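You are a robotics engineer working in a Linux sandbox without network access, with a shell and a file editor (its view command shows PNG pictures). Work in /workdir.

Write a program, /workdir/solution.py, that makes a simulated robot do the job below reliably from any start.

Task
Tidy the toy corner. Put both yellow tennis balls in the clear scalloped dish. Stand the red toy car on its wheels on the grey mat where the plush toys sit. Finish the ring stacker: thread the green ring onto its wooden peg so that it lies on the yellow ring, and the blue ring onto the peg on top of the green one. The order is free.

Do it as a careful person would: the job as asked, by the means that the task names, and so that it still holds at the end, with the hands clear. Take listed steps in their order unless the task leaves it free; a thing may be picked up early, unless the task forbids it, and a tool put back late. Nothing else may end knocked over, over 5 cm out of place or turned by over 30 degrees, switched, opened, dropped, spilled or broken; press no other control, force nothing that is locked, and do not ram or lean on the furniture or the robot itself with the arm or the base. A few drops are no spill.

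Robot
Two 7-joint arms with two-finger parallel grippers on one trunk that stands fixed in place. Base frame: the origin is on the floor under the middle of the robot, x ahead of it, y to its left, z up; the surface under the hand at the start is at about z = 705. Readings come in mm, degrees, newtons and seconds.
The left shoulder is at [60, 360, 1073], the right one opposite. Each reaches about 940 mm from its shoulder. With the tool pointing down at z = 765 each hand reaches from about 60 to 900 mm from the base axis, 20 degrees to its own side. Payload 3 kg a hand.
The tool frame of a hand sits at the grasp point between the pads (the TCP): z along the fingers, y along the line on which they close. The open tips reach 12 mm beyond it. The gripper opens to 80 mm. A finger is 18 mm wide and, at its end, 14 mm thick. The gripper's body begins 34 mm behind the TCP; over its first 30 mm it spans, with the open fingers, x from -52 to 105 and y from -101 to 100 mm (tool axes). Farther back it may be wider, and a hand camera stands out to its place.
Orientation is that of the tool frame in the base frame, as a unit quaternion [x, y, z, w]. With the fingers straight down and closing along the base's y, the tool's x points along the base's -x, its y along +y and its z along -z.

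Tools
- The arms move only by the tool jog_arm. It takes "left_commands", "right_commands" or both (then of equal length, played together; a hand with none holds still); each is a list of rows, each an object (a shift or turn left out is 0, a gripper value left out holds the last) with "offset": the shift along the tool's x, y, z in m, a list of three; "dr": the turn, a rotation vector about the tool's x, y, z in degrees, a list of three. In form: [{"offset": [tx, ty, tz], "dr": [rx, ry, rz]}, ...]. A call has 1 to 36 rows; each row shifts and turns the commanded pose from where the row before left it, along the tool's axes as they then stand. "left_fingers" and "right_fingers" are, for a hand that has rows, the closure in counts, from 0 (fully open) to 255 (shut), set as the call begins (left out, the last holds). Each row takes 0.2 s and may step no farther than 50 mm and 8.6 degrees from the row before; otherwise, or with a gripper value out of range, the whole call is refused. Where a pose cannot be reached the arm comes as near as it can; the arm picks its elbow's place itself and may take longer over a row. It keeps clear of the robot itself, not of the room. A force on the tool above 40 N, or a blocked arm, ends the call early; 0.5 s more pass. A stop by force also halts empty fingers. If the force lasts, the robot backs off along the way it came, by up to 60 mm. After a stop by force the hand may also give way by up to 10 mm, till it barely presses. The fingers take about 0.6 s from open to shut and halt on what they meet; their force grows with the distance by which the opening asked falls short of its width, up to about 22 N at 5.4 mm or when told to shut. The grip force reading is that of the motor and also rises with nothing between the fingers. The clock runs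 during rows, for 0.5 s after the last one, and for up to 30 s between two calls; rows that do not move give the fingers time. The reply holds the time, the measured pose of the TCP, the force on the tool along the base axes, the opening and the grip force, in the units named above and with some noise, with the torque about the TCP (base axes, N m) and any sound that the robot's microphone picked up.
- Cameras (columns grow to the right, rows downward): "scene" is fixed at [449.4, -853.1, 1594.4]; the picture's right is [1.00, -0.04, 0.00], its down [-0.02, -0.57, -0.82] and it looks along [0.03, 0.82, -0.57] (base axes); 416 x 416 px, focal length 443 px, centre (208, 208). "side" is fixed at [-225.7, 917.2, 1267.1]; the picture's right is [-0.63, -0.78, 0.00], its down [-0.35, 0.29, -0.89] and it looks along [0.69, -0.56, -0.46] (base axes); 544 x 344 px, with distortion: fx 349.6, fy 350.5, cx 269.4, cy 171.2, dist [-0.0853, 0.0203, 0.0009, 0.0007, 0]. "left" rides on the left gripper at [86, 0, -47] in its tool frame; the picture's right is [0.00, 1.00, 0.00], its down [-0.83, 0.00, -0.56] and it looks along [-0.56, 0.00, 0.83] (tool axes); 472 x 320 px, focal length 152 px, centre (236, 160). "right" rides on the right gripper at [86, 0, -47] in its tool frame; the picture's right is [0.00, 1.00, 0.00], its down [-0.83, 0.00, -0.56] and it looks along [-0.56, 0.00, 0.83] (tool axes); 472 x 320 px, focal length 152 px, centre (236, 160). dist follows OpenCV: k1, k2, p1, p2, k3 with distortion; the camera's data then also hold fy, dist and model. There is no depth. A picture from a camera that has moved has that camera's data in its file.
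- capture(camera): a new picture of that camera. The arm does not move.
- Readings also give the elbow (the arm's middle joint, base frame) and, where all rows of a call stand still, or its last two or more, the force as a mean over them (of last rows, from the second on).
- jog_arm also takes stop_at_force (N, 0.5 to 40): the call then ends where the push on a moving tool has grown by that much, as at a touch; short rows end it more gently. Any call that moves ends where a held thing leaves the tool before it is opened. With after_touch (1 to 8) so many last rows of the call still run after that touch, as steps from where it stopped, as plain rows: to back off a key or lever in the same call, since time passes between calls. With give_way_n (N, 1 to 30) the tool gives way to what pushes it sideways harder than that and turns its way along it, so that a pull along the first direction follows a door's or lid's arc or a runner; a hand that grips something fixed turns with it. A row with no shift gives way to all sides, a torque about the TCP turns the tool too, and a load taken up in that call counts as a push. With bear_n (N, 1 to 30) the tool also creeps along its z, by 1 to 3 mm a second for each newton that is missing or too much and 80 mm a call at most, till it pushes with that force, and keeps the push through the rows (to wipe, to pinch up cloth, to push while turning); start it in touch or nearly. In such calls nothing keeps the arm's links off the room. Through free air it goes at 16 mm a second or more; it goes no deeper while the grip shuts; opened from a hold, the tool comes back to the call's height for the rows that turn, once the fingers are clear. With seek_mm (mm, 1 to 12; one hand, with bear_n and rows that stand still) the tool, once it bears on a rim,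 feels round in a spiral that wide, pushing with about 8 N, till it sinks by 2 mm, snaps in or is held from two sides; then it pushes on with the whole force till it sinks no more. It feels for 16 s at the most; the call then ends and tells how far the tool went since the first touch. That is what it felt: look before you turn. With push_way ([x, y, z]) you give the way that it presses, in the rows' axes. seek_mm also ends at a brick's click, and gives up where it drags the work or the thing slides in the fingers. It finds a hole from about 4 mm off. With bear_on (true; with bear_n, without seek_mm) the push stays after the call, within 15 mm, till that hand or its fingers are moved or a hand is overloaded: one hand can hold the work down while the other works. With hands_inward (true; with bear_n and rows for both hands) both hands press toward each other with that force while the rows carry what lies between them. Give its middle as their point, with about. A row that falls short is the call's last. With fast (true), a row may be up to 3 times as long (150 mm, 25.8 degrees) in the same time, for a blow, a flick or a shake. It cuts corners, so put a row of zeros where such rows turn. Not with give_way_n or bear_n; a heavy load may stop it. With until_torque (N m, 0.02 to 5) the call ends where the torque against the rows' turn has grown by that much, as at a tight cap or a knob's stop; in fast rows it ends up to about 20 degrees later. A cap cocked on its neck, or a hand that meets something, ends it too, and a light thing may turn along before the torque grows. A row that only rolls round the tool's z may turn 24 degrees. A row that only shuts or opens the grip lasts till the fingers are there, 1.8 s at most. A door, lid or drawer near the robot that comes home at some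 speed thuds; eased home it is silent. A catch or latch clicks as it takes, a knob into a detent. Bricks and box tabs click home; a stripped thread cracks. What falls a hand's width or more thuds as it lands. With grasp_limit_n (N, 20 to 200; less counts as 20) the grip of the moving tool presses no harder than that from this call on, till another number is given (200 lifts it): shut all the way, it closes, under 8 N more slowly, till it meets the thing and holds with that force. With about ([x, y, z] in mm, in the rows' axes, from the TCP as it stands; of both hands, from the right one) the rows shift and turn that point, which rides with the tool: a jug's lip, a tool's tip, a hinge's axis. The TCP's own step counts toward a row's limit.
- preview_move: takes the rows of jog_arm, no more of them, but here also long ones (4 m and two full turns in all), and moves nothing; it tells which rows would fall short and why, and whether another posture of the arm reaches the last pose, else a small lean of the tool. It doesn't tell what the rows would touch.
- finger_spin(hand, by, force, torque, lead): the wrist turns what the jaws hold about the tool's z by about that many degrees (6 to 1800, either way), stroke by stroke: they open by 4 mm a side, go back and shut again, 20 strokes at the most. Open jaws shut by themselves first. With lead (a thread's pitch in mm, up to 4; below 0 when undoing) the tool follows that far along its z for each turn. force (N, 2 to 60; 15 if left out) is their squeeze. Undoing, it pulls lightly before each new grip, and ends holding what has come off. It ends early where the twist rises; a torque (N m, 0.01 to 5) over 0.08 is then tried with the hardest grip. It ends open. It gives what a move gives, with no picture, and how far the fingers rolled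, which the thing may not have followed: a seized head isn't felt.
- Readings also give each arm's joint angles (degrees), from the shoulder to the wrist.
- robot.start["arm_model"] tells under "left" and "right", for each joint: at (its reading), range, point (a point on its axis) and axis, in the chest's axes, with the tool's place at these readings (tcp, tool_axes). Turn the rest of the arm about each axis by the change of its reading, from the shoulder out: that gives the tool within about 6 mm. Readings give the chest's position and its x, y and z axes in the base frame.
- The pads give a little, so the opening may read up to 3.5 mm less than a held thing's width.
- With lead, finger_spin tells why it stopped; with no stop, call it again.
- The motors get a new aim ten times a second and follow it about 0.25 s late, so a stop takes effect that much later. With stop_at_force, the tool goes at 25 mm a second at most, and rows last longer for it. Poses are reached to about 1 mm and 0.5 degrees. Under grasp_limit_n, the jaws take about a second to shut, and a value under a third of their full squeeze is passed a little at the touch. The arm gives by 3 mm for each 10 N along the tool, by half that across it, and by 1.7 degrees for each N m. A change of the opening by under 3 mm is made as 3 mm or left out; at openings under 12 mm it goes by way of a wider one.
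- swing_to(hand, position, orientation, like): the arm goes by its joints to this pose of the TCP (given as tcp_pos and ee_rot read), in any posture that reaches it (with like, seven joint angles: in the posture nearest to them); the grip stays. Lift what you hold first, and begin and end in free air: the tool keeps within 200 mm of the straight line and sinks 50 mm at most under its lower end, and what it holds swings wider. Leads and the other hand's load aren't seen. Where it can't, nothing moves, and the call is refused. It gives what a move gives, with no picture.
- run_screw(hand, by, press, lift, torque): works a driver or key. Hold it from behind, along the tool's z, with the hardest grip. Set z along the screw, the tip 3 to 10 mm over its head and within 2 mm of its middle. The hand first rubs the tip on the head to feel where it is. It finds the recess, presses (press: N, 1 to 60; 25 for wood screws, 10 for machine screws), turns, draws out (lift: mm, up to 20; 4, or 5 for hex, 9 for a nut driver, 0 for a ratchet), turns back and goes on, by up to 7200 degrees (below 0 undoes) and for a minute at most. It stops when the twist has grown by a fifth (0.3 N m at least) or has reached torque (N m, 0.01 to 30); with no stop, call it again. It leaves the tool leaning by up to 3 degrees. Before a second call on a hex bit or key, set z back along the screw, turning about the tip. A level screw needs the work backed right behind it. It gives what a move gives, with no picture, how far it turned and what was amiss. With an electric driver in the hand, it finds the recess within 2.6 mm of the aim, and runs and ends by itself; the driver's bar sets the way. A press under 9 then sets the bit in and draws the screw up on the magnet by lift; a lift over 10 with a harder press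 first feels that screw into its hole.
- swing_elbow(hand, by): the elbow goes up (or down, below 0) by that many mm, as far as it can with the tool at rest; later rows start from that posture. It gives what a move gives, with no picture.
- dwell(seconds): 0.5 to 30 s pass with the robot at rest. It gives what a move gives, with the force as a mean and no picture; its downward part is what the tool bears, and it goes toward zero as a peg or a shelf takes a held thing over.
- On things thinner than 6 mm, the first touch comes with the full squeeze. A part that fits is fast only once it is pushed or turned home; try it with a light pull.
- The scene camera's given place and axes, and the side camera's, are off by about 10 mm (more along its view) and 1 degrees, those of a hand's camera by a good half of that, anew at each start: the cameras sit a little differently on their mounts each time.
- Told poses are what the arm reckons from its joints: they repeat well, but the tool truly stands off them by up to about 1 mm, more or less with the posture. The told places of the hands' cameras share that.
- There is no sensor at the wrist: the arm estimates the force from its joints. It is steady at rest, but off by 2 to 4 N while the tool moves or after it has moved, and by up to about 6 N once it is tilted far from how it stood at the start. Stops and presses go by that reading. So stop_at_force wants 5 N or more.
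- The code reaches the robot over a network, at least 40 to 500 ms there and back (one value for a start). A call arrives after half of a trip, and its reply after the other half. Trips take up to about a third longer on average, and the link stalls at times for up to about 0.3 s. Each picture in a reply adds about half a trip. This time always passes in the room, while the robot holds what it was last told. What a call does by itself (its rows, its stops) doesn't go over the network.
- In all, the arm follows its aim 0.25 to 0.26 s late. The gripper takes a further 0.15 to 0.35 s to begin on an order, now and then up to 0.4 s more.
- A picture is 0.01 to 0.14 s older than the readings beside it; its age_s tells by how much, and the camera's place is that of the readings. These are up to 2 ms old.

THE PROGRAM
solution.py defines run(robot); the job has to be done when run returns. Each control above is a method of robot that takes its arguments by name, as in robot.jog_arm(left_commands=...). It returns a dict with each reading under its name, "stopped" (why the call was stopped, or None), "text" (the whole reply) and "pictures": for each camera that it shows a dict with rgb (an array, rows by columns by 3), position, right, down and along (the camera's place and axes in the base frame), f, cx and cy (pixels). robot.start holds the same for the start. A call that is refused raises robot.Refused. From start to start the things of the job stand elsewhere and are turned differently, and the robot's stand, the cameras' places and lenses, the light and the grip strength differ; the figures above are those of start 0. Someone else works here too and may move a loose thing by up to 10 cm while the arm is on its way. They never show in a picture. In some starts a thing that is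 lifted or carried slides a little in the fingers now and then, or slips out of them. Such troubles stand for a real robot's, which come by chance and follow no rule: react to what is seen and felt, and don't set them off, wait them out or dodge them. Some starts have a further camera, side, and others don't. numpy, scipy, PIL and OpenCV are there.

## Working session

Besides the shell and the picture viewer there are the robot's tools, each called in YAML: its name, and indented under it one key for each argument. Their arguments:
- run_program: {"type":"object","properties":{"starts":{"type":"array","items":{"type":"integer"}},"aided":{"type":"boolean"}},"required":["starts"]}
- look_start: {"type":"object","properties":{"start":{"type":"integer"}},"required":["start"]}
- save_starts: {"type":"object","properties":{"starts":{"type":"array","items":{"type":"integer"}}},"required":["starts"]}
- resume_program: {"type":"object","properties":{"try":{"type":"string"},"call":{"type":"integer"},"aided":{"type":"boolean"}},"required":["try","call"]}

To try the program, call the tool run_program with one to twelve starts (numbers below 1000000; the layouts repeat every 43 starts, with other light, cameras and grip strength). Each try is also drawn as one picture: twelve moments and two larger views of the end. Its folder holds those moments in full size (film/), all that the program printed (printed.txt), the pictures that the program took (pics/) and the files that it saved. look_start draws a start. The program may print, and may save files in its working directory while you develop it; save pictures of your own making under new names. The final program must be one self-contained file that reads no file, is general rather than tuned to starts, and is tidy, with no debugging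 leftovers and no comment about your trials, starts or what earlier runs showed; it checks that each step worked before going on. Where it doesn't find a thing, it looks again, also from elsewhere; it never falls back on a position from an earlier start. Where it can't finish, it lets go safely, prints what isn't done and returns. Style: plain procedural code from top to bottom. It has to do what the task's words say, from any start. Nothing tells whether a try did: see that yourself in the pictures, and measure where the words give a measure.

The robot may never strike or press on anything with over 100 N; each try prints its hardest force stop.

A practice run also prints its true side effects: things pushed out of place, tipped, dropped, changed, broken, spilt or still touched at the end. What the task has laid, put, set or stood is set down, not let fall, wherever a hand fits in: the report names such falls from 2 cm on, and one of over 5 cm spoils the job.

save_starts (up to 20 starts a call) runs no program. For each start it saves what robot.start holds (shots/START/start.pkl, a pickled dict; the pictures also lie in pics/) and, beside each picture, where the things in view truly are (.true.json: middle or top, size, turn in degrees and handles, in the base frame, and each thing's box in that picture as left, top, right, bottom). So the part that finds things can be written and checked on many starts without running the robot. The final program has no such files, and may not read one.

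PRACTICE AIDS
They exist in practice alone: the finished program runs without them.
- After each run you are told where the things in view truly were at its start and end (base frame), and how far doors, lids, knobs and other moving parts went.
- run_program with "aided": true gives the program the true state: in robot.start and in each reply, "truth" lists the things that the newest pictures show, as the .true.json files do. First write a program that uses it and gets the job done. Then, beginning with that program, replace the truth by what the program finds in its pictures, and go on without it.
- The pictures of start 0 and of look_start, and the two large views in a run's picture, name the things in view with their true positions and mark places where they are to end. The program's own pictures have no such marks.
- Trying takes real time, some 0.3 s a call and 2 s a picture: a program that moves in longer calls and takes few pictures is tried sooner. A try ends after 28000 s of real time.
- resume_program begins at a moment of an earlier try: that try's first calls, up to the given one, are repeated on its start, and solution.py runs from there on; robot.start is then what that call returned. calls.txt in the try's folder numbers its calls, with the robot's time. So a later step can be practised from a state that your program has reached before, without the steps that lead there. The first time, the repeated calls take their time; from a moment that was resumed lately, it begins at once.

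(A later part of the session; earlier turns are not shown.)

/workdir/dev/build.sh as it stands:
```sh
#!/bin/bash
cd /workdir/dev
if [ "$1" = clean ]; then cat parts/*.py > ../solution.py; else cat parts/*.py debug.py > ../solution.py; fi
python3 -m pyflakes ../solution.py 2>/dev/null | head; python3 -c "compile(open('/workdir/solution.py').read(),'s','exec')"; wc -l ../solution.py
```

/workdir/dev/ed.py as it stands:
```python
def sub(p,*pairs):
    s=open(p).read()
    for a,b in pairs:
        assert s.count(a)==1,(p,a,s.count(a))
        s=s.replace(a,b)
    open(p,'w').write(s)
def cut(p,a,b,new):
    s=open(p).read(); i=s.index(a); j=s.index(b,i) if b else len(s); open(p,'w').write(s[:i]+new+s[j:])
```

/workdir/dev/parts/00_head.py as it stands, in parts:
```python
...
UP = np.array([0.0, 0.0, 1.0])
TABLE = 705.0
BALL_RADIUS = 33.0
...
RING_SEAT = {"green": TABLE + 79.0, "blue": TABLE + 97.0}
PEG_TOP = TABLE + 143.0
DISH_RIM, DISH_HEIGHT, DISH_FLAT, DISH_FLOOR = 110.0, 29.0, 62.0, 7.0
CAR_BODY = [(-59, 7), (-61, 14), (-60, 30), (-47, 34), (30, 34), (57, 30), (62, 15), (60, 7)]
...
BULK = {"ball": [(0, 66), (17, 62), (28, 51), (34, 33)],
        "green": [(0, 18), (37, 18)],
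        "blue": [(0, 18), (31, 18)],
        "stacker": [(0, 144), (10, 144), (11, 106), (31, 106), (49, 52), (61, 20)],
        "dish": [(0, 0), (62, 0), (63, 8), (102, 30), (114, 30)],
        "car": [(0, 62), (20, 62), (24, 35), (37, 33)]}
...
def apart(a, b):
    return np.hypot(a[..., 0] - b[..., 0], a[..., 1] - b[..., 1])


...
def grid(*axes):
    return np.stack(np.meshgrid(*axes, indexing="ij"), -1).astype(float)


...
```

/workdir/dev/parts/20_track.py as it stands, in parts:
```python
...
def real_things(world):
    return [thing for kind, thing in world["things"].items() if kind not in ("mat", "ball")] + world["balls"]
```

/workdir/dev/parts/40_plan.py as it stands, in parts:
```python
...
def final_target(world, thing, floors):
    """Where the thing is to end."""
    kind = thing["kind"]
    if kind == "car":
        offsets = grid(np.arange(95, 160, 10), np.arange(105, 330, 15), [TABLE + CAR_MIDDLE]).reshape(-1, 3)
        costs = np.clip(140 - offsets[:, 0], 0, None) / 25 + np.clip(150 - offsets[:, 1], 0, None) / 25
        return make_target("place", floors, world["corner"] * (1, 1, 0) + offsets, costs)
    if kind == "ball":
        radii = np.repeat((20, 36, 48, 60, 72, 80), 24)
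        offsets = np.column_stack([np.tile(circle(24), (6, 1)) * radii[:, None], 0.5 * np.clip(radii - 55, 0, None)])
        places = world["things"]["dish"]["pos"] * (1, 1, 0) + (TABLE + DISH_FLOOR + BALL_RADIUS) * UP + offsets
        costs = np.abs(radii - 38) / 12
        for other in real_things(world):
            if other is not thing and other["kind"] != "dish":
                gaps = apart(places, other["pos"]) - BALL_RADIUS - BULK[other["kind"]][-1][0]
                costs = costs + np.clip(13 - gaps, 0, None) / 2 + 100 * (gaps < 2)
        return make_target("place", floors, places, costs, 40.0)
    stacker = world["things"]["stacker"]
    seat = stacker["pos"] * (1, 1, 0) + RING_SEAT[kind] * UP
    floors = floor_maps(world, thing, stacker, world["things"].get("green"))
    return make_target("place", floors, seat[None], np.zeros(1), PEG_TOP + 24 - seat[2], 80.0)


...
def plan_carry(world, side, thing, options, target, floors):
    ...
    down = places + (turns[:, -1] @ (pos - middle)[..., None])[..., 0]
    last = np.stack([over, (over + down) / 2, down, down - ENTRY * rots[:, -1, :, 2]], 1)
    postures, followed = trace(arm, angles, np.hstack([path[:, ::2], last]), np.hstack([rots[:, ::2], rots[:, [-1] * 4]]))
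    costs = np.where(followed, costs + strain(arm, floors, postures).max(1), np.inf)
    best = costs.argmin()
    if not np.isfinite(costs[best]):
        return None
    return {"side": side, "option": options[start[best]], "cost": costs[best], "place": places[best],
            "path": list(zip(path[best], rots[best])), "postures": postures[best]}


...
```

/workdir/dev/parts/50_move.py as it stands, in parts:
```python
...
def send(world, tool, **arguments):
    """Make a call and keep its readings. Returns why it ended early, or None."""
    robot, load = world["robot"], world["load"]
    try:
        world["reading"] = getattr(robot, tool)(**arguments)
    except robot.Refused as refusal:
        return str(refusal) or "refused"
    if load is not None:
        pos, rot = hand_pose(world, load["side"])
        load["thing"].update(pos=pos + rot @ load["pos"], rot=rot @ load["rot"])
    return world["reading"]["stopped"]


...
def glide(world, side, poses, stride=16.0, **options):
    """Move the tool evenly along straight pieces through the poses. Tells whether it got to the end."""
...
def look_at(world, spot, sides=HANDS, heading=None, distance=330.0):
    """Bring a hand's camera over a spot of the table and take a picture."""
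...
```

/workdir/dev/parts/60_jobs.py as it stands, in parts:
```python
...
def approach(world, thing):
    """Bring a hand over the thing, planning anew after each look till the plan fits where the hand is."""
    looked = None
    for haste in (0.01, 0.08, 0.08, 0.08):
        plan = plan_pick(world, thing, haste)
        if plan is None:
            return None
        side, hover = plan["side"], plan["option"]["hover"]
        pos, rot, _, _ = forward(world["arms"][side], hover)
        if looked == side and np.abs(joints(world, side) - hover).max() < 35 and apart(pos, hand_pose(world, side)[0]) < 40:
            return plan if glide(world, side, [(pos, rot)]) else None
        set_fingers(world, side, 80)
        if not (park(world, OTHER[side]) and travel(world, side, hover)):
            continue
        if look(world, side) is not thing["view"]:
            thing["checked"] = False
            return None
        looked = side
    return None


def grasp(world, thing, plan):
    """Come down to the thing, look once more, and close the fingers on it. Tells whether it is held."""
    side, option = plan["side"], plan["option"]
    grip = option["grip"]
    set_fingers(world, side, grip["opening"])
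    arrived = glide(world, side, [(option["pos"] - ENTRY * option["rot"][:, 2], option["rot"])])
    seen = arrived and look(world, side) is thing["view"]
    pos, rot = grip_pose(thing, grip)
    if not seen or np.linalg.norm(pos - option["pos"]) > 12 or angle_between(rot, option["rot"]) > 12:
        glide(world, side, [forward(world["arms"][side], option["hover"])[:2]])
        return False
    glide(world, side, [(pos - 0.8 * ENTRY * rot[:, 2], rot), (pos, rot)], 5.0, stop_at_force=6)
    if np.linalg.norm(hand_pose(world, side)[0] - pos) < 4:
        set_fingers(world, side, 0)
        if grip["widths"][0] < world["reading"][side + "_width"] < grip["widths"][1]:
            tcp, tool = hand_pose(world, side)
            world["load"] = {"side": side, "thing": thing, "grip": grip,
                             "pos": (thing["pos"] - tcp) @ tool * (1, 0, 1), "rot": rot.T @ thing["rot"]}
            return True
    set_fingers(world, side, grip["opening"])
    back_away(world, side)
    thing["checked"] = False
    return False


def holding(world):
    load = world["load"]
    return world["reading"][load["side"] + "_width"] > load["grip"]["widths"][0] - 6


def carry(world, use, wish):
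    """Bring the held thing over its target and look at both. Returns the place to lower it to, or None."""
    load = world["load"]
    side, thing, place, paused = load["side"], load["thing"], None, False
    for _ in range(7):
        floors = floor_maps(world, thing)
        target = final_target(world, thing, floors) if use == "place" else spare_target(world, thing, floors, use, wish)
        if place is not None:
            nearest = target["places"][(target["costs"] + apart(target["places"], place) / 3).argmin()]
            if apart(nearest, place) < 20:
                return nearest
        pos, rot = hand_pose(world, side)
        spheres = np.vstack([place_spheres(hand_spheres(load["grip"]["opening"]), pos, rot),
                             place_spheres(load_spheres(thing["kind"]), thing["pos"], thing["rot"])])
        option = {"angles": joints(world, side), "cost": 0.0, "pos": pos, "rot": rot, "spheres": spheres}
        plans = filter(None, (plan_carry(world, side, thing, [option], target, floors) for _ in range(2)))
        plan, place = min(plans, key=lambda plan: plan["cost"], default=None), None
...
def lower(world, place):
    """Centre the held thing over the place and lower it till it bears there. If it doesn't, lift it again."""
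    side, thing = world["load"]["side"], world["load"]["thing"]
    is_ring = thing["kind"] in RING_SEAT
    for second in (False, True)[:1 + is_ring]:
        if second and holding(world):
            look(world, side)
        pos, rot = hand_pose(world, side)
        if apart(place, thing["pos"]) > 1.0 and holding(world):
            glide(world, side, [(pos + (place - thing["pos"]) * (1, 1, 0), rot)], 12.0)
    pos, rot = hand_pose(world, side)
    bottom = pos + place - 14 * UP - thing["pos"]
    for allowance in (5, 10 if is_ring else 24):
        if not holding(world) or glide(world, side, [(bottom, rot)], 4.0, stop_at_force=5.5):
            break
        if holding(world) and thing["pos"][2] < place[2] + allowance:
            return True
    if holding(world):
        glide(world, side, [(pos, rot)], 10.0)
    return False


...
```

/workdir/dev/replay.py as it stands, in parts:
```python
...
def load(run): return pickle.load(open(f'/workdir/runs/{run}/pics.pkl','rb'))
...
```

View /workdir/view/hm.png

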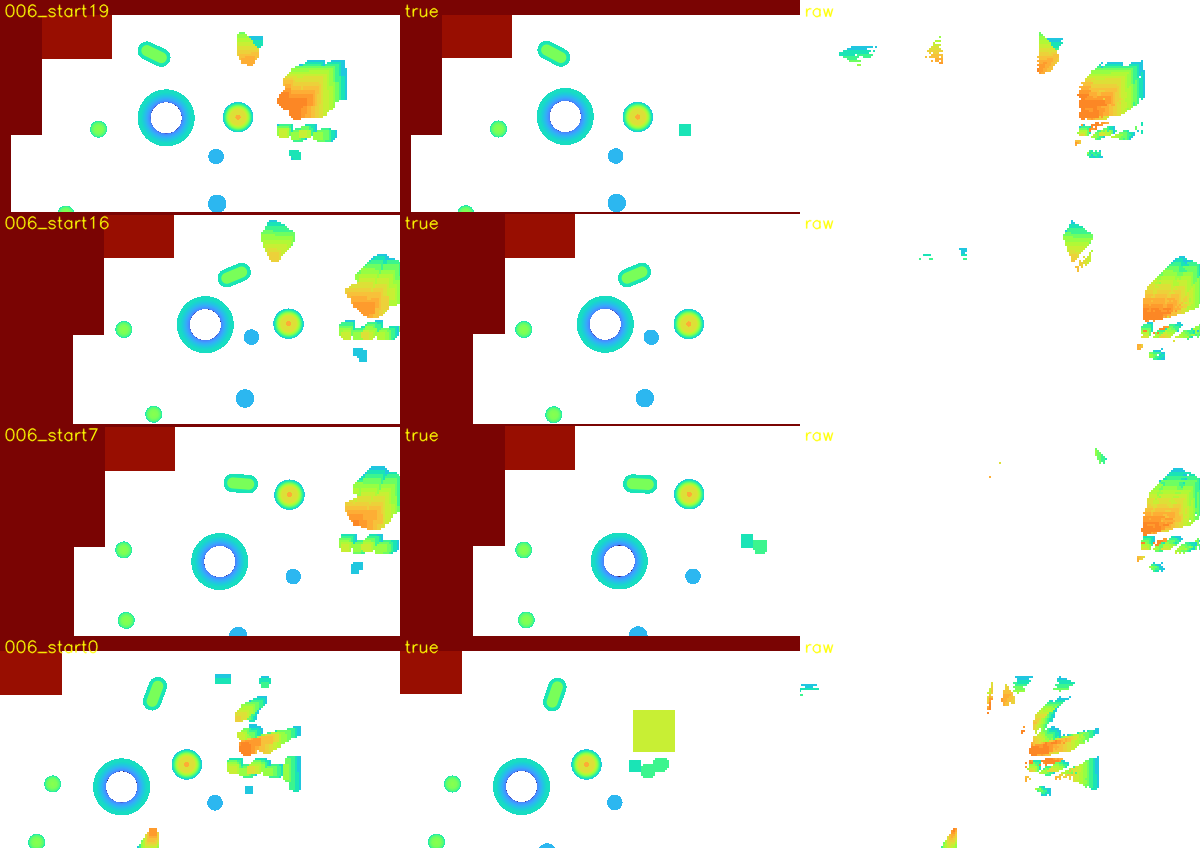

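```bash
cd /workdir/dev; python3 - <<'E'
from ed import *
sub('parts/00_head.py',('DISH_RIM, DISH_HEIGHT, DISH_FLAT, DISH_FLOOR = 110.0, 29.0, 62.0, 7.0','DISH_RIM, DISH_HEIGHT, DISH_FLOOR = 110.0, 29.0, 4.0'),
 ('"dish": [(0, 0), (62, 0), (63, 8), (102, 30), (114, 30)]','"dish": [(0, 0), (72, 0), (73, 8), (102, 30), (114, 30)]'))
cut('parts/40_plan.py','        radii = np.repeat((20, 36, 48, 60, 72, 80), 24)','        for other in real_things(world):\n            if other is not thing and other["kind"] != "dish"',
'''        radii, angles, gaps = grid((20, 36, 48, 58, 66), np.radians(np.arange(0, 360, 15)), (1, 6, 11)).reshape(-1, 3).T
        offsets = np.column_stack([radii * np.cos(angles), radii * np.sin(angles), gaps])
        places = world["things"]["dish"]["pos"] * (1, 1, 0) + (TABLE + DISH_FLOOR + BALL_RADIUS) * UP + offsets
        costs = np.abs(radii - 38) / 12 + gaps / 3
''')
sub('parts/40_plan.py',('''                gaps = apart(places, other["pos"]) - BALL_RADIUS - BULK[other["kind"]][-1][0]
                costs = costs + np.clip(13 - gaps, 0, None) / 2 + 100 * (gaps < 2)''','''                room = apart(places, other["pos"]) - BALL_RADIUS - BULK[other["kind"]][-1][0]
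                costs = costs + np.clip(13 - room, 0, None) / 2 + 100 * (room < 2)'''),
 ('"path": list(zip(path[best], rots[best])), "postures": postures[best]}','"path": list(zip(path[best], rots[best]))}'))
sub('parts/60_jobs.py',('''        if plan is None:
            return None
        side, hover''','''        if plan is None:
            look_at(world, thing["pos"])
            return None
        side, hover'''),
('''            nearest = target["places"][(target["costs"] + apart(target["places"], place) / 3).argmin()]''',
 '''            nearest = target["places"][(target["costs"] + np.linalg.norm(target["places"] - place, axis=1) / 2).argmin()]'''),
('''    bottom = pos + place - 14 * UP - thing["pos"]
    for allowance in (5, 10 if is_ring else 24):
        if not holding(world) or glide(world, side, [(bottom, rot)], 4.0, stop_at_force=5.5):
            break
        if holding(world) and thing["pos"][2] < place[2] + allowance:
            return True
''','''    bottom = pos + place - (0 if is_soft else 14) * UP - thing["pos"]
    for allowance in (5, 10 if is_ring else 24):
        if not holding(world) or (glide(world, side, [(bottom, rot)], 4.0, stop_at_force=5.5) and not is_soft):
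            break
        if holding(world) and thing["pos"][2] < place[2] + allowance:
            return True
'''),('''    is_ring = thing["kind"] in RING_SEAT
''','''    is_ring, is_soft = thing["kind"] in RING_SEAT, thing["kind"] == "ball"
'''))
E
./build.sh
```

```text
1484 ../solution.py
```

run_program:
  starts: [19,1,2,3,4,5]
  aided: true

```text
start 19: the program ran to its end; ended at 337 s after 161 calls; force stops 0; side effects: none; picture: runs/007_start19/film.png
truly, at the start (base frame, mm): tennis ball middle [630.0, 404.0, 738.0], turned -76.0 degrees; clear scalloped dish middle [680.0, 137.0, 720.0], turned 164.0 degrees; tennis ball middle [291.0, 535.0, 738.0], turned 68.0 degrees; toy car middle [931.0, 183.0, 736.0], turned 62.0 degrees; grey top top [865.0, 459.0, 705.0], turned -90.0 degrees; green stacking ring middle [334.0, -69.0, 714.0], turned -47.0 degrees; ring stacker middle [678.0, -153.0, 776.0], turned -127.0 degrees; blue stacking ring middle [522.0, -65.0, 714.0], turned -5.0 degrees; yellow stacking ring middle [678.0, -153.0, 766.0], turned -128.0 degrees; orange stacking ring middle [678.0, -153.0, 748.0], turned -128.0 degrees; red stacking ring middle [678.0, -153.0, 730.0], turned -127.0 degrees; red cube block middle [630.0, -340.0, 721.0], turned -90.0 degrees
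truly, at the end (base frame, mm): tennis ball middle [723.0, 148.0, 742.0], turned -69.0 degrees; clear scalloped dish middle [680.0, 137.0, 720.0], turned 164.0 degrees; tennis ball middle [640.0, 136.0, 742.0], turned 68.0 degrees; toy car middle [804.0, 387.0, 736.0], turned 159.0 degrees; grey top top [865.0, 459.0, 705.0], turned -90.0 degrees; green stacking ring middle [680.0, -152.0, 784.0], turned -80.0 degrees; ring stacker middle [678.0, -153.0, 776.0], turned -128.0 degrees; blue stacking ring middle [678.0, -153.0, 802.0], turned -20.0 degrees; green hexagon block middle [608.0, -499.0, 724.0], turned -39.0 degrees
truly, parts that move: shape sorter lid turns from 0 (shut) to 115 (open) degrees: -0 at the start, -0 to -0 on the way, -0 at the end; rear wheels of the red toy car turns from 0 (shut) to 360 (open) degrees: 0 at the start, -0.5 to 356.4 on the way, 293.7 at the end; front wheels of the red toy car turns from 0 (shut) to 360 (open) degrees: 0 at the start, -2.5 to 726.9 on the way, 703.1 at the end; top grey drawer slides from 0 (shut) to 296 (open) mm: 0 at the start, 0 to 0 on the way, 0 at the end; middle grey drawer slides from 0 (shut) to 296 (open) mm: 0 at the start, 0 to 0 on the way, 0 at the end
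t108 grasp car left place False (0.3s)
t155 STOP jog_arm stopped in row 4 (left hand): the held thing left the tool; the comman
t155 carry place None (1.2s)
end t337 pics 44 cpu 72

start 1: the program ran to its end; ended at 251 s after 118 calls; force stops 0; side effects: none; picture: runs/007_start1/film.png
truly, at the start (base frame, mm): tennis ball middle [491.0, 268.0, 738.0], turned 142.0 degrees; clear scalloped dish middle [525.0, -105.0, 720.0], turned -113.0 degrees; tennis ball middle [320.0, 45.0, 738.0], turned -98.0 degrees; toy car middle [771.0, -117.0, 736.0], turned 64.0 degrees; grey top top [865.0, 208.0, 705.0], turned -90.0 degrees; green stacking ring middle [290.0, -300.0, 714.0], turned -7.0 degrees; ring stacker middle [698.0, -360.0, 776.0], turned 44.0 degrees; blue stacking ring middle [543.0, -378.0, 714.0], turned 98.0 degrees; yellow stacking ring middle [698.0, -360.0, 766.0], turned 44.0 degrees; orange stacking ring middle [698.0, -360.0, 748.0], turned 44.0 degrees; red stacking ring middle [698.0, -360.0, 730.0], turned 44.0 degrees; red cube block middle [630.0, -590.0, 721.0], turned -90.0 degrees; rear wheels of the red toy car middle [755.0, -150.0, 721.0], turned to 0.0 degrees (shut 0.0, open 360.0); blue cylinder block middle [608.0, -643.0, 724.0], turned -73.0 degrees
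truly, at the end (base frame, mm): tennis ball middle [504.0, -73.0, 742.0], turned 142.0 degrees; clear scalloped dish middle [525.0, -105.0, 720.0], turned -113.0 degrees; tennis ball middle [536.0, -153.0, 742.0], turned -98.0 degrees; toy car middle [776.0, 120.0, 736.0], turned 68.0 degrees; grey top top [865.0, 208.0, 705.0], turned -90.0 degrees; green stacking ring middle [697.0, -361.0, 784.0], turned 20.0 degrees; ring stacker middle [698.0, -360.0, 776.0], turned 44.0 degrees; blue stacking ring middle [697.0, -360.0, 802.0], turned 97.0 degrees
truly, parts that move: rear wheels of the red toy car turns from 0 (shut) to 360 (open) degrees: 0 at the start, -1.2 to 0.1 on the way, -1.2 at the end; shape sorter lid turns from 0 (shut) to 115 (open) degrees: -0 at the start, -0 to -0 on the way, -0 at the end; front wheels of the red toy car turns from 0 (shut) to 360 (open) degrees: 0 at the start, 0 to 0.5 on the way, 0.4 at the end
t0 plan_route NONE (0.9s)
end t251 pics 34 cpu 59

start 2: the program ran to its end; ended at 303 s after 148 calls; force stops 0; side effects: none; picture: runs/007_start2/film.png
truly, at the start (base frame, mm): tennis ball middle [583.0, 736.0, 738.0], turned 127.0 degrees; clear scalloped dish middle [542.0, 432.0, 720.0], turned -27.0 degrees; tennis ball middle [380.0, 745.0, 738.0], turned 74.0 degrees; toy car middle [896.0, 246.0, 736.0], turned -128.0 degrees; grey top top [865.0, 658.0, 705.0], turned -90.0 degrees; green stacking ring middle [293.0, 89.0, 714.0], turned 152.0 degrees; ring stacker middle [548.0, 146.0, 776.0], turned 12.0 degrees; blue stacking ring middle [416.0, 80.0, 714.0], turned -90.0 degrees; yellow stacking ring middle [548.0, 146.0, 766.0], turned 12.0 degrees; orange stacking ring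 middle [548.0, 146.0, 748.0], turned 12.0 degrees; red stacking ring middle [548.0, 146.0, 730.0], turned 12.0 degrees; red cube block middle [630.0, -140.0, 721.0], turned -90.0 degrees; blue cylinder block middle [608.0, -193.0, 724.0], turned -73.0 degrees; shape sorter lid middle [763.0, -215.0, 794.0], turned to -0.0 degrees (shut 0.0, open 115.0); yellow triangle block middle [635.0, -243.0, 724.0], turned -56.0 degrees; shape sorter box middle [765.0, -215.0, 747.0], turned -90.0 degrees
truly, at the end (base frame, mm): tennis ball middle [576.0, 396.0, 742.0], turned 138.0 degrees; clear scalloped dish middle [542.0, 432.0, 720.0], turned -27.0 degrees; tennis ball middle [515.0, 455.0, 742.0], turned 74.0 degrees; toy car middle [805.0, 586.0, 736.0], turned -163.0 degrees; grey top top [865.0, 658.0, 705.0], turned -90.0 degrees; green stacking ring middle [547.0, 147.0, 784.0], turned 151.0 degrees; ring stacker middle [548.0, 146.0, 776.0], turned 12.0 degrees; blue stacking ring middle [548.0, 145.0, 802.0], turned -99.0 degrees; glockenspiel mallet middle [512.0, -470.0, 713.0], turned -90.0 degrees; toy glockenspiel middle [600.0, -470.0, 718.0], turned -90.0 degrees
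truly, parts that move: shape sorter lid turns from 0 (shut) to 115 (open) degrees: -0 at the start, -0 to -0 on the way, -0 at the end; front wheels of the red toy car turns from 0 (shut) to 360 (open) degrees: 0 at the start, -6 to 96.2 on the way, -1.9 at the end; rear wheels of the red toy car turns from 0 (shut) to 360 (open) degrees: 0 at the start, -202.6 to 0 on the way, -198.8 at the end
t58 grasp car left drag False (0.2s)
t174 STOP jog_arm stopped in row 4 (left hand): the held thing left the tool; the comman
t174 carry place None (1.1s)
end t302 pics 42 cpu 62

start 3: the program ran to its end; ended at 259 s after 129 calls; force stops 0; side effects: none; picture: runs/007_start3/film.png
truly, at the start (base frame, mm): tennis ball middle [582.0, 672.0, 738.0], turned -165.0 degrees; clear scalloped dish middle [500.0, 407.0, 720.0], turned -90.0 degrees; tennis ball middle [351.0, 622.0, 738.0], turned 130.0 degrees; toy car middle [920.0, 219.0, 736.0], turned -152.0 degrees; grey top top [865.0, 559.0, 705.0], turned -90.0 degrees; green stacking ring middle [344.0, 170.0, 714.0], turned -96.0 degrees; ring stacker middle [675.0, -18.0, 776.0], turned 143.0 degrees; blue stacking ring middle [500.0, 109.0, 714.0], turned -138.0 degrees; yellow stacking ring middle [675.0, -18.0, 766.0], turned 143.0 degrees; orange stacking ring middle [675.0, -18.0, 748.0], turned 143.0 degrees; red stacking ring middle [675.0, -18.0, 730.0], turned 143.0 degrees
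truly, at the end (base frame, mm): tennis ball middle [494.0, 438.0, 742.0], turned -165.0 degrees; clear scalloped dish middle [500.0, 407.0, 720.0], turned -90.0 degrees; tennis ball middle [487.0, 358.0, 742.0], turned 142.0 degrees; toy car middle [816.0, 485.0, 736.0], turned -118.0 degrees; grey top top [865.0, 559.0, 705.0], turned -90.0 degrees; green stacking ring middle [677.0, -18.0, 784.0], turned -93.0 degrees; ring stacker middle [675.0, -18.0, 776.0], turned 143.0 degrees; blue stacking ring middle [676.0, -18.0, 802.0], turned -142.0 degrees; glockenspiel mallet middle [512.0, -570.0, 713.0], turned -90.0 degrees
truly, parts that move: left birch drawer slides from 0 (shut) to 304 (open) mm: 0 at the start, 0 to 0 on the way, 0 at the end; shape sorter lid turns from 0 (shut) to 115 (open) degrees: -0 at the start, -0 to -0 on the way, -0 at the end; front wheels of the red toy car turns from 0 (shut) to 360 (open) degrees: 0 at the start, -0.4 to 0.3 on the way, -0.4 at the end; rear wheels of the red toy car turns from 0 (shut) to 360 (open) degrees: 0 at the start, -2.2 to 0.5 on the way, -0.6 at the end
t86 STOP jog_arm stopped in row 4 (left hand): the held thing left the tool; the comman
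t86 carry place None (1.3s)
end t259 pics 39 cpu 65

start 4: the program ran to its end; ended at 323 s after 144 calls; force stops 0; side effects: none; picture: runs/007_start4/film.png
truly, at the start (base frame, mm): tennis ball middle [520.0, 314.0, 738.0], turned 160.0 degrees; clear scalloped dish middle [615.0, 0.0, 720.0], turned 180.0 degrees; tennis ball middle [367.0, 57.0, 738.0], turned -143.0 degrees; toy car middle [921.0, 127.0, 736.0], turned -94.0 degrees; grey top top [915.0, 409.0, 705.0], turned -90.0 degrees; green stacking ring middle [456.0, -315.0, 714.0], turned 10.0 degrees; ring stacker middle [888.0, -196.0, 776.0], turned -15.0 degrees; blue stacking ring middle [590.0, -178.0, 714.0], turned -88.0 degrees; red cube block middle [680.0, -390.0, 721.0], turned -90.0 degrees; blue cylinder block middle [658.0, -443.0, 724.0], turned -73.0 degrees; yellow stacking ring middle [888.0, -196.0, 766.0], turned -15.0 degrees; shape sorter lid middle [813.0, -465.0, 794.0], turned to -0.0 degrees (shut 0.0, open 115.0); orange stacking ring middle [888.0, -196.0, 748.0], turned -15.0 degrees; red stacking ring middle [888.0, -196.0, 730.0], turned -15.0 degrees; yellow triangle block middle [685.0, -493.0, 724.0], turned -56.0 degrees; shape sorter box middle [815.0, -465.0, 747.0], turned -90.0 degrees
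truly, at the end (base frame, mm): tennis ball middle [594.0, 33.0, 742.0], turned 160.0 degrees; clear scalloped dish middle [615.0, 0.0, 720.0], turned 180.0 degrees; tennis ball middle [613.0, -51.0, 742.0], turned 158.0 degrees; toy car middle [858.0, 334.0, 736.0], turned -13.0 degrees; grey top top [915.0, 409.0, 705.0], turned -90.0 degrees; green stacking ring middle [888.0, -196.0, 784.0], turned 65.0 degrees; ring stacker middle [888.0, -196.0, 776.0], turned -15.0 degrees; blue stacking ring middle [888.0, -195.0, 802.0], turned -121.0 degrees
truly, parts that move: shape sorter lid turns from 0 (shut) to 115 (open) degrees: -0 at the start, -0 to -0 on the way, -0 at the end; left birch drawer slides from 0 (shut) to 304 (open) mm: 0 at the start, 0 to 0 on the way, 0 at the end; front wheels of the red toy car turns from 0 (shut) to 360 (open) degrees: -0 at the start, -147.7 to -0 on the way, -125.9 at the end; rear wheels of the red toy car turns from 0 (shut) to 360 (open) degrees: -0 at the start, -3.8 to 1.6 on the way, 1.6 at the end; top grey drawer slides from 0 (shut) to 296 (open) mm: 0 at the start, 0 to 0 on the way, 0 at the end; middle grey drawer slides from 0 (shut) to 296 (open) mm: 0 at the start, 0 to 0 on the way, 0 at the end
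t134 STOP jog_arm stopped in row 6 (right hand): the held thing left the tool; the comma
t134 carry place None (2.8s)
end t322 pics 41 cpu 72

start 5: the program ran to its end; ended at 305 s after 132 calls; force stops 0; side effects: none; picture: runs/007_start5/film.png
truly, at the start (base frame, mm): tennis ball middle [591.0, 396.0, 738.0], turned -97.0 degrees; clear scalloped dish middle [648.0, 98.0, 720.0], turned -78.0 degrees; tennis ball middle [321.0, 418.0, 738.0], turned -38.0 degrees; toy car middle [902.0, 95.0, 736.0], turned 23.0 degrees; grey top top [865.0, 458.0, 705.0], turned -90.0 degrees; green stacking ring middle [385.0, 65.0, 714.0], turned -99.0 degrees; ring stacker middle [781.0, -135.0, 776.0], turned 134.0 degrees; blue stacking ring middle [530.0, -109.0, 714.0], turned 38.0 degrees; yellow stacking ring middle [781.0, -135.0, 766.0], turned 134.0 degrees; orange stacking ring middle [781.0, -135.0, 748.0], turned 134.0 degrees; red cube block middle [630.0, -340.0, 721.0], turned -90.0 degrees; red stacking ring middle [781.0, -135.0, 730.0], turned 134.0 degrees; blue cylinder block middle [608.0, -393.0, 724.0], turned -73.0 degrees; shape sorter lid middle [763.0, -415.0, 794.0], turned to -0.0 degrees (shut 0.0, open 115.0); yellow triangle block middle [635.0, -443.0, 724.0], turned -56.0 degrees
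truly, at the end (base frame, mm): tennis ball middle [664.0, 128.0, 742.0], turned -97.0 degrees; clear scalloped dish middle [648.0, 98.0, 720.0], turned -78.0 degrees; tennis ball middle [612.0, 69.0, 742.0], turned -82.0 degrees; toy car middle [818.0, 387.0, 736.0], turned -7.0 degrees; grey top top [865.0, 458.0, 705.0], turned -90.0 degrees; green stacking ring middle [782.0, -135.0, 784.0], turned -99.0 degrees; ring stacker middle [781.0, -135.0, 776.0], turned 134.0 degrees; blue stacking ring middle [780.0, -135.0, 802.0], turned 19.0 degrees; green hexagon block middle [608.0, -499.0, 724.0], turned -39.0 degrees
truly, parts that move: shape sorter lid turns from 0 (shut) to 115 (open) degrees: -0 at the start, -0 to -0 on the way, -0 at the end; rear wheels of the red toy car turns from 0 (shut) to 360 (open) degrees: 0 at the start, 0 to 19.9 on the way, 18.2 at the end; front wheels of the red toy car turns from 0 (shut) to 360 (open) degrees: 0 at the start, -143.1 to 24.4 on the way, -143.1 at the end
end t305 pics 36 cpu 63
```

```bash
cd /workdir; for s in 19 2 3 4; do echo == $s; grep -B4 -A10 "STOP" runs/007_start$s/log.txt | cut -c1-250; done; grep -B3 -A3 "plan_route" runs/007_start1/log.txt | cut -c1-200
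```

```text
== 19
  #76 t151 jog_arm l 11  p [332.5 -71.6 721.5] q [67, 51, -4, 97, -16, 74, -16]  F [0.4, -3.9, 1.2] w 79.6  
  #77 t152 jog_arm l 1 255 p [332.7 -71.5 721.5] q [67, 51, -4, 97, -16, 74, -16]  F [-0.3, -2.5, -1.0] w 70.5  
t152 grasp green left place True (0.1s)
  #78 t155 jog_arm l 10  p [365.7 -86.7 739.4] q [67, 51, -4, 93, -20, 75, -22]  F [-2.0, -2.2, 0.1] w 22.6 stopped in row 4 (left hand): the held thing left the tool; the commanded pose is now the measured one 
t155 STOP jog_arm stopped in row 4 (left hand): the held thing left the tool; the comman
t155 glide short by [-87.4  40.3  -0.1] (0.0s)
t155 carry place None (1.2s)
  #79 t157 jog_arm l 1 0 p [365.8 -86.6 739.5] q [67, 51, -4, 93, -20, 75, -22]  F [-0.5, -1.0, 0.1] w 80.0  
  #80 t160 jog_arm l 10  p [ 362.2 -121.1  875.3] q [68, 41, -3, 89, -20, 90, -25]  F [-0.2, -0.6, -0.2] w 80.0  
  #81 t162 dwell r   p [ 360.  -500.1 1095.2] q [-28, -41, 2, 152, 2, 68, -27]  F [-0.1, -0.5, 0.2] w 80.0  
 #82 look 21 left di(q0.77 d444)[-4.3 -1.9] st(q0.85 d386)[-1.3 -1. ] bl(q0.97 d296)[-1.8 -1.4] gr(q0.97 d257)[-1.5 -1.6]
      moved green stacking ring [334.0, -69.0, 714.0] -> [345.0, -72.0, 714.0]
t162 plan_pick green@[343. -74. 714.] left place c4.0 head 70 lean 44 -> [ 677. -154.  784.] (2.7s)
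  #83 t167 swing_to l   p [ 330.8 -108.1  857. ] q [74, 35, -6, 102, -24, 79, -29] dq 2 F [-0.1, -2.6, 0.5] w 80.0  
 #84 look 22 left di(q0.73 d447)[-4.2 -2.1] bl(q0.94 d293)[-1.8 -1.4] gr(q0.97 d237)[-1.7 -1.5]
== 2
  #84 t169 jog_arm l 11  p [416.2  79.  721.3] q [54, 42, -6, 116, -27, 60, -20]  F [1.5, -1.1, -1.9] w 79.8  
  #85 t171 jog_arm l 1 255 p [416.3  78.8 721.4] q [54, 42, -6, 116, -27, 60, -20]  F [1.4, -1.3, -1.8] w 58.8  
t171 grasp blue left place True (0.2s)
  #86 t174 jog_arm l 14  p [451.7  75.3 751.7] q [54, 40, -8, 113, -27, 63, -24]  F [0.4, -1.1, -0.4] w 7.7 stopped in row 4 (left hand): the held thing left the tool; the commanded pose is now the measured one 
t174 STOP jog_arm stopped in row 4 (left hand): the held thing left the tool; the comman
t174 glide short by [ -91.2   11.1 -127.7] (0.0s)
t174 carry place None (1.1s)
  #87 t175 jog_arm l 1 0 p [451.8  75.5 751.8] q [54, 40, -8, 113, -27, 63, -24]  F [0.1, -1.3, -0.5] w 80.1  
  #88 t178 jog_arm l 10  p [451.7  40.9 887.9] q [55, 27, -7, 111, -25, 79, -29]  F [0.9, -1.8, -2.5] w 80.1  
  #89 t180 dwell r   p [ 359.9 -499.9 1094.8] q [-28, -41, 3, 152, 2, 68, -26]  F [0.5, -0.8, -0.9] w 80.1  
 #90 look 25 left di(q0.79 d440)[-1.5 -1.2] bl(q1.00 d264)[-1.   0.7] gr(q0.88 d226)[-0.   0.9]
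      moved blue stacking ring [416.0, 80.0, 714.0] -> [416.0, 77.0, 714.0]
t180 plan_pick blue@[415.  78. 714.] left place c2.7 head 90 lean 44 -> [548. 147. 802.] (1.0s)
  #91 t184 swing_to l   p [415.   40.7 857.5] q [56, 27, -5, 116, -24, 76, -24] dq 3 F [0.3, -1.9, -1.0] w 80.1  
 #92 look 26 left di(q0.57 d433)[-1.4 -1.3] bl(q1.00 d231)[-0.4  0.9] gr(q0.88 d219)[-0.3  0.8]
== 3
  #42 t82 jog_arm l 10  p [343.3 166.5 721.7] q [54, 32, -6, 141, -43, 47, -11]  F [0.8, -1.0, 2.2] w 79.2  
  #43 t84 jog_arm l 1 255 p [343.5 166.3 721.8] q [54, 32, -6, 141, -43, 47, -11]  F [0.5, -0.8, 2.2] w 70.7  
t84 grasp green left place True (0.1s)
  #44 t86 jog_arm l 17  p [356.4 135.4 740.4] q [54, 30, -5, 137, -41, 51, -15]  F [1.5, -0.2, 1.0] w 28.9 stopped in row 4 (left hand): the held thing left the tool; the commanded pose is now the measured one 
t86 STOP jog_arm stopped in row 4 (left hand): the held thing left the tool; the comman
t86 glide short by [-126.1  166.9    0.6] (0.0s)
t86 carry place None (1.3s)
  #45 t88 jog_arm l 1 0 p [356.4 135.5 740.5] q [54, 30, -5, 137, -41, 51, -15]  F [1.5, -0.1, 1.0] w 79.9  
  #46 t90 jog_arm l 10  p [349.3 101.7 876. ] q [55, 11, 0, 138, -33, 68, -24]  F [2.1, -0.8, 0.3] w 79.9  
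  #47 t93 dwell r   p [ 360.  -499.9 1094.9] q [-28, -41, 2, 152, 2, 69, -27]  F [2.6, -0.6, -1.0] w 79.9  
 #48 look 14 left ma(q0.42 d451)@[661. 333. 705.] di(q0.95 d386)[-2.1 -4.3] gr(q1.00 d256)[ 0.4 -1.1] bl(q0.96 d291)[-0.4 -1.3]
      moved green stacking ring [344.0, 170.0, 714.0] -> [346.0, 168.0, 714.0]
t93 plan_pick green@[346. 167. 714.] left place c4.1 head 60 lean 44 -> [675. -20. 784.] (3.2s)
  #49 t98 swing_to l   p [327.7 135.6 857.5] q [55, 5, 1, 151, -48, 57, -25] dq 8 F [2.3, -1.6, 1.6] w 79.9  
 #50 look 15 left di(q0.89 d358)[-2.1 -4.3] gr(q1.00 d234)[ 0.4 -1.4] bl(q0.99 d285)[-0.4 -1.3]
== 4
  #58 t130 jog_arm r 17  p [ 697.6 -265.3  740.1] q [27, 49, -14, 102, -63, 38, -47]  F [-2.3, 0.8, -0.5] w 69.9  
 #59 look 16 scene ma(q0.82 d1206)@[709. 185. 705.] di(q0.48 d1093)[-1.5 -2.1] st(q0.64 d912)[-1.2  1.6] ca(q0.98 d1267)[-2.  -0.5]y-0 grH[-0.2 -0.4  0.2] ba(q0.88 d1328)[-1.2 -0.5] ba(q0.75 d1235)[-1.   0.7]
      moved green stacking ring [456.0, -315.0, 714.0] -> [699.0, -267.0, 733.0]
  #60 t134 jog_arm r 16  p [ 758.4 -206.1  750.9] q [27, 55, -11, 89, -62, 38, -58]  F [-2.0, 0.0, -0.1] w 52.1 stopped in row 6 (right hand): the held thing left the tool; the commanded pose is now the measured one 
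t134 STOP jog_arm stopped in row 6 (right hand): the held thing left the tool; the comma
t134 glide short by [ -63.7  -62.8 -128. ] (0.0s)
t134 carry place None (2.8s)
  #61 t136 jog_arm r 1 0 p [ 758.5 -206.1  751.2] q [27, 55, -11, 89, -62, 38, -58]  F [-1.9, -0.1, 0.0] w 80.2  
  #62 t139 jog_arm r 10  p [ 736.1 -179.1  887.1] q [28, 37, -8, 99, -58, 45, -65]  F [-1.6, 0.9, 0.1] w 80.2  
  #63 t142 dwell r   p [ 736.2 -179.   886.9] q [29, 37, -8, 99, -58, 45, -65]  F [-1.5, 0.8, 0.4] w 80.2  
 #64 look 17 right st(q0.72 d269)[-0.8  1. ] gr(q1.00 d275)[-0.7 -0. ] bl(q0.72 d323)[-0.4 -0.1]
      moved green stacking ring [699.0, -267.0, 733.0] -> [729.0, -236.0, 714.0]
t142 plan_pick green@[ 728. -236.  714.] right place c4.0 head -60 lean 44 -> [ 887. -195.  784.] (1.8s)
  #65 t146 swing_to r   p [ 710.3 -204.9  856.6] q [33, 38, -14, 102, -52, 47, -59] dq 1 F [-2.0, 0.1, -0.8] w 80.2  
 #66 look 18 right st(q0.95 d264)[-1.   0.8] gr(q1.00 d241)[-0.4 -0.1] bl(q0.93 d290)[-0.6 -0.1]
t0 plan_route NONE (0.9s)
  #1 t6 swing_to l   p [ 437.2  303.  1009.2] q [0, -14, 7, 141, 5, 70, 22] dq 0 F [0.4, 0.4, 0.8] w 80.0  
  #2 t7 swing_to l   p [ 359.3  294.1 1095.2] q [12, -46, 0, 156, 0, 71, 13] dq 1 F [-0.4, 0.8, 0.1] w 80.0  
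  #3 t10 swing_to r   p [ 499.6 -470.8  947.5] q [-2, -4, -3, 145, -49, 48, -58] dq 2 F [-0.8, 0.2, -0.5] w 80.0  
```

```bash
cd /workdir/dev; python3 - <<'E'
from ed import *
sub('parts/50_move.py',('''        load["thing"].update(pos=pos + rot @ load["pos"], rot=rot @ load["rot"])
''','''        load["thing"].update(pos=pos + rot @ load["pos"], rot=rot @ load["rot"])
        load["lost"] |= "left the tool" in (world["reading"]["stopped"] or "")
'''))
sub('parts/60_jobs.py',('''{"side": side, "thing": thing, "grip": grip,
''','''{"side": side, "thing": thing, "grip": grip, "lost": False,
'''),('''    return world["reading"][load["side"] + "_width"] > load["grip"]["widths"][0] - 6''','''    return not load["lost"] and world["reading"][load["side"] + "_width"] > load["grip"]["widths"][0] - 6'''))
E
./build.sh
```

```text
1485 ../solution.py
```

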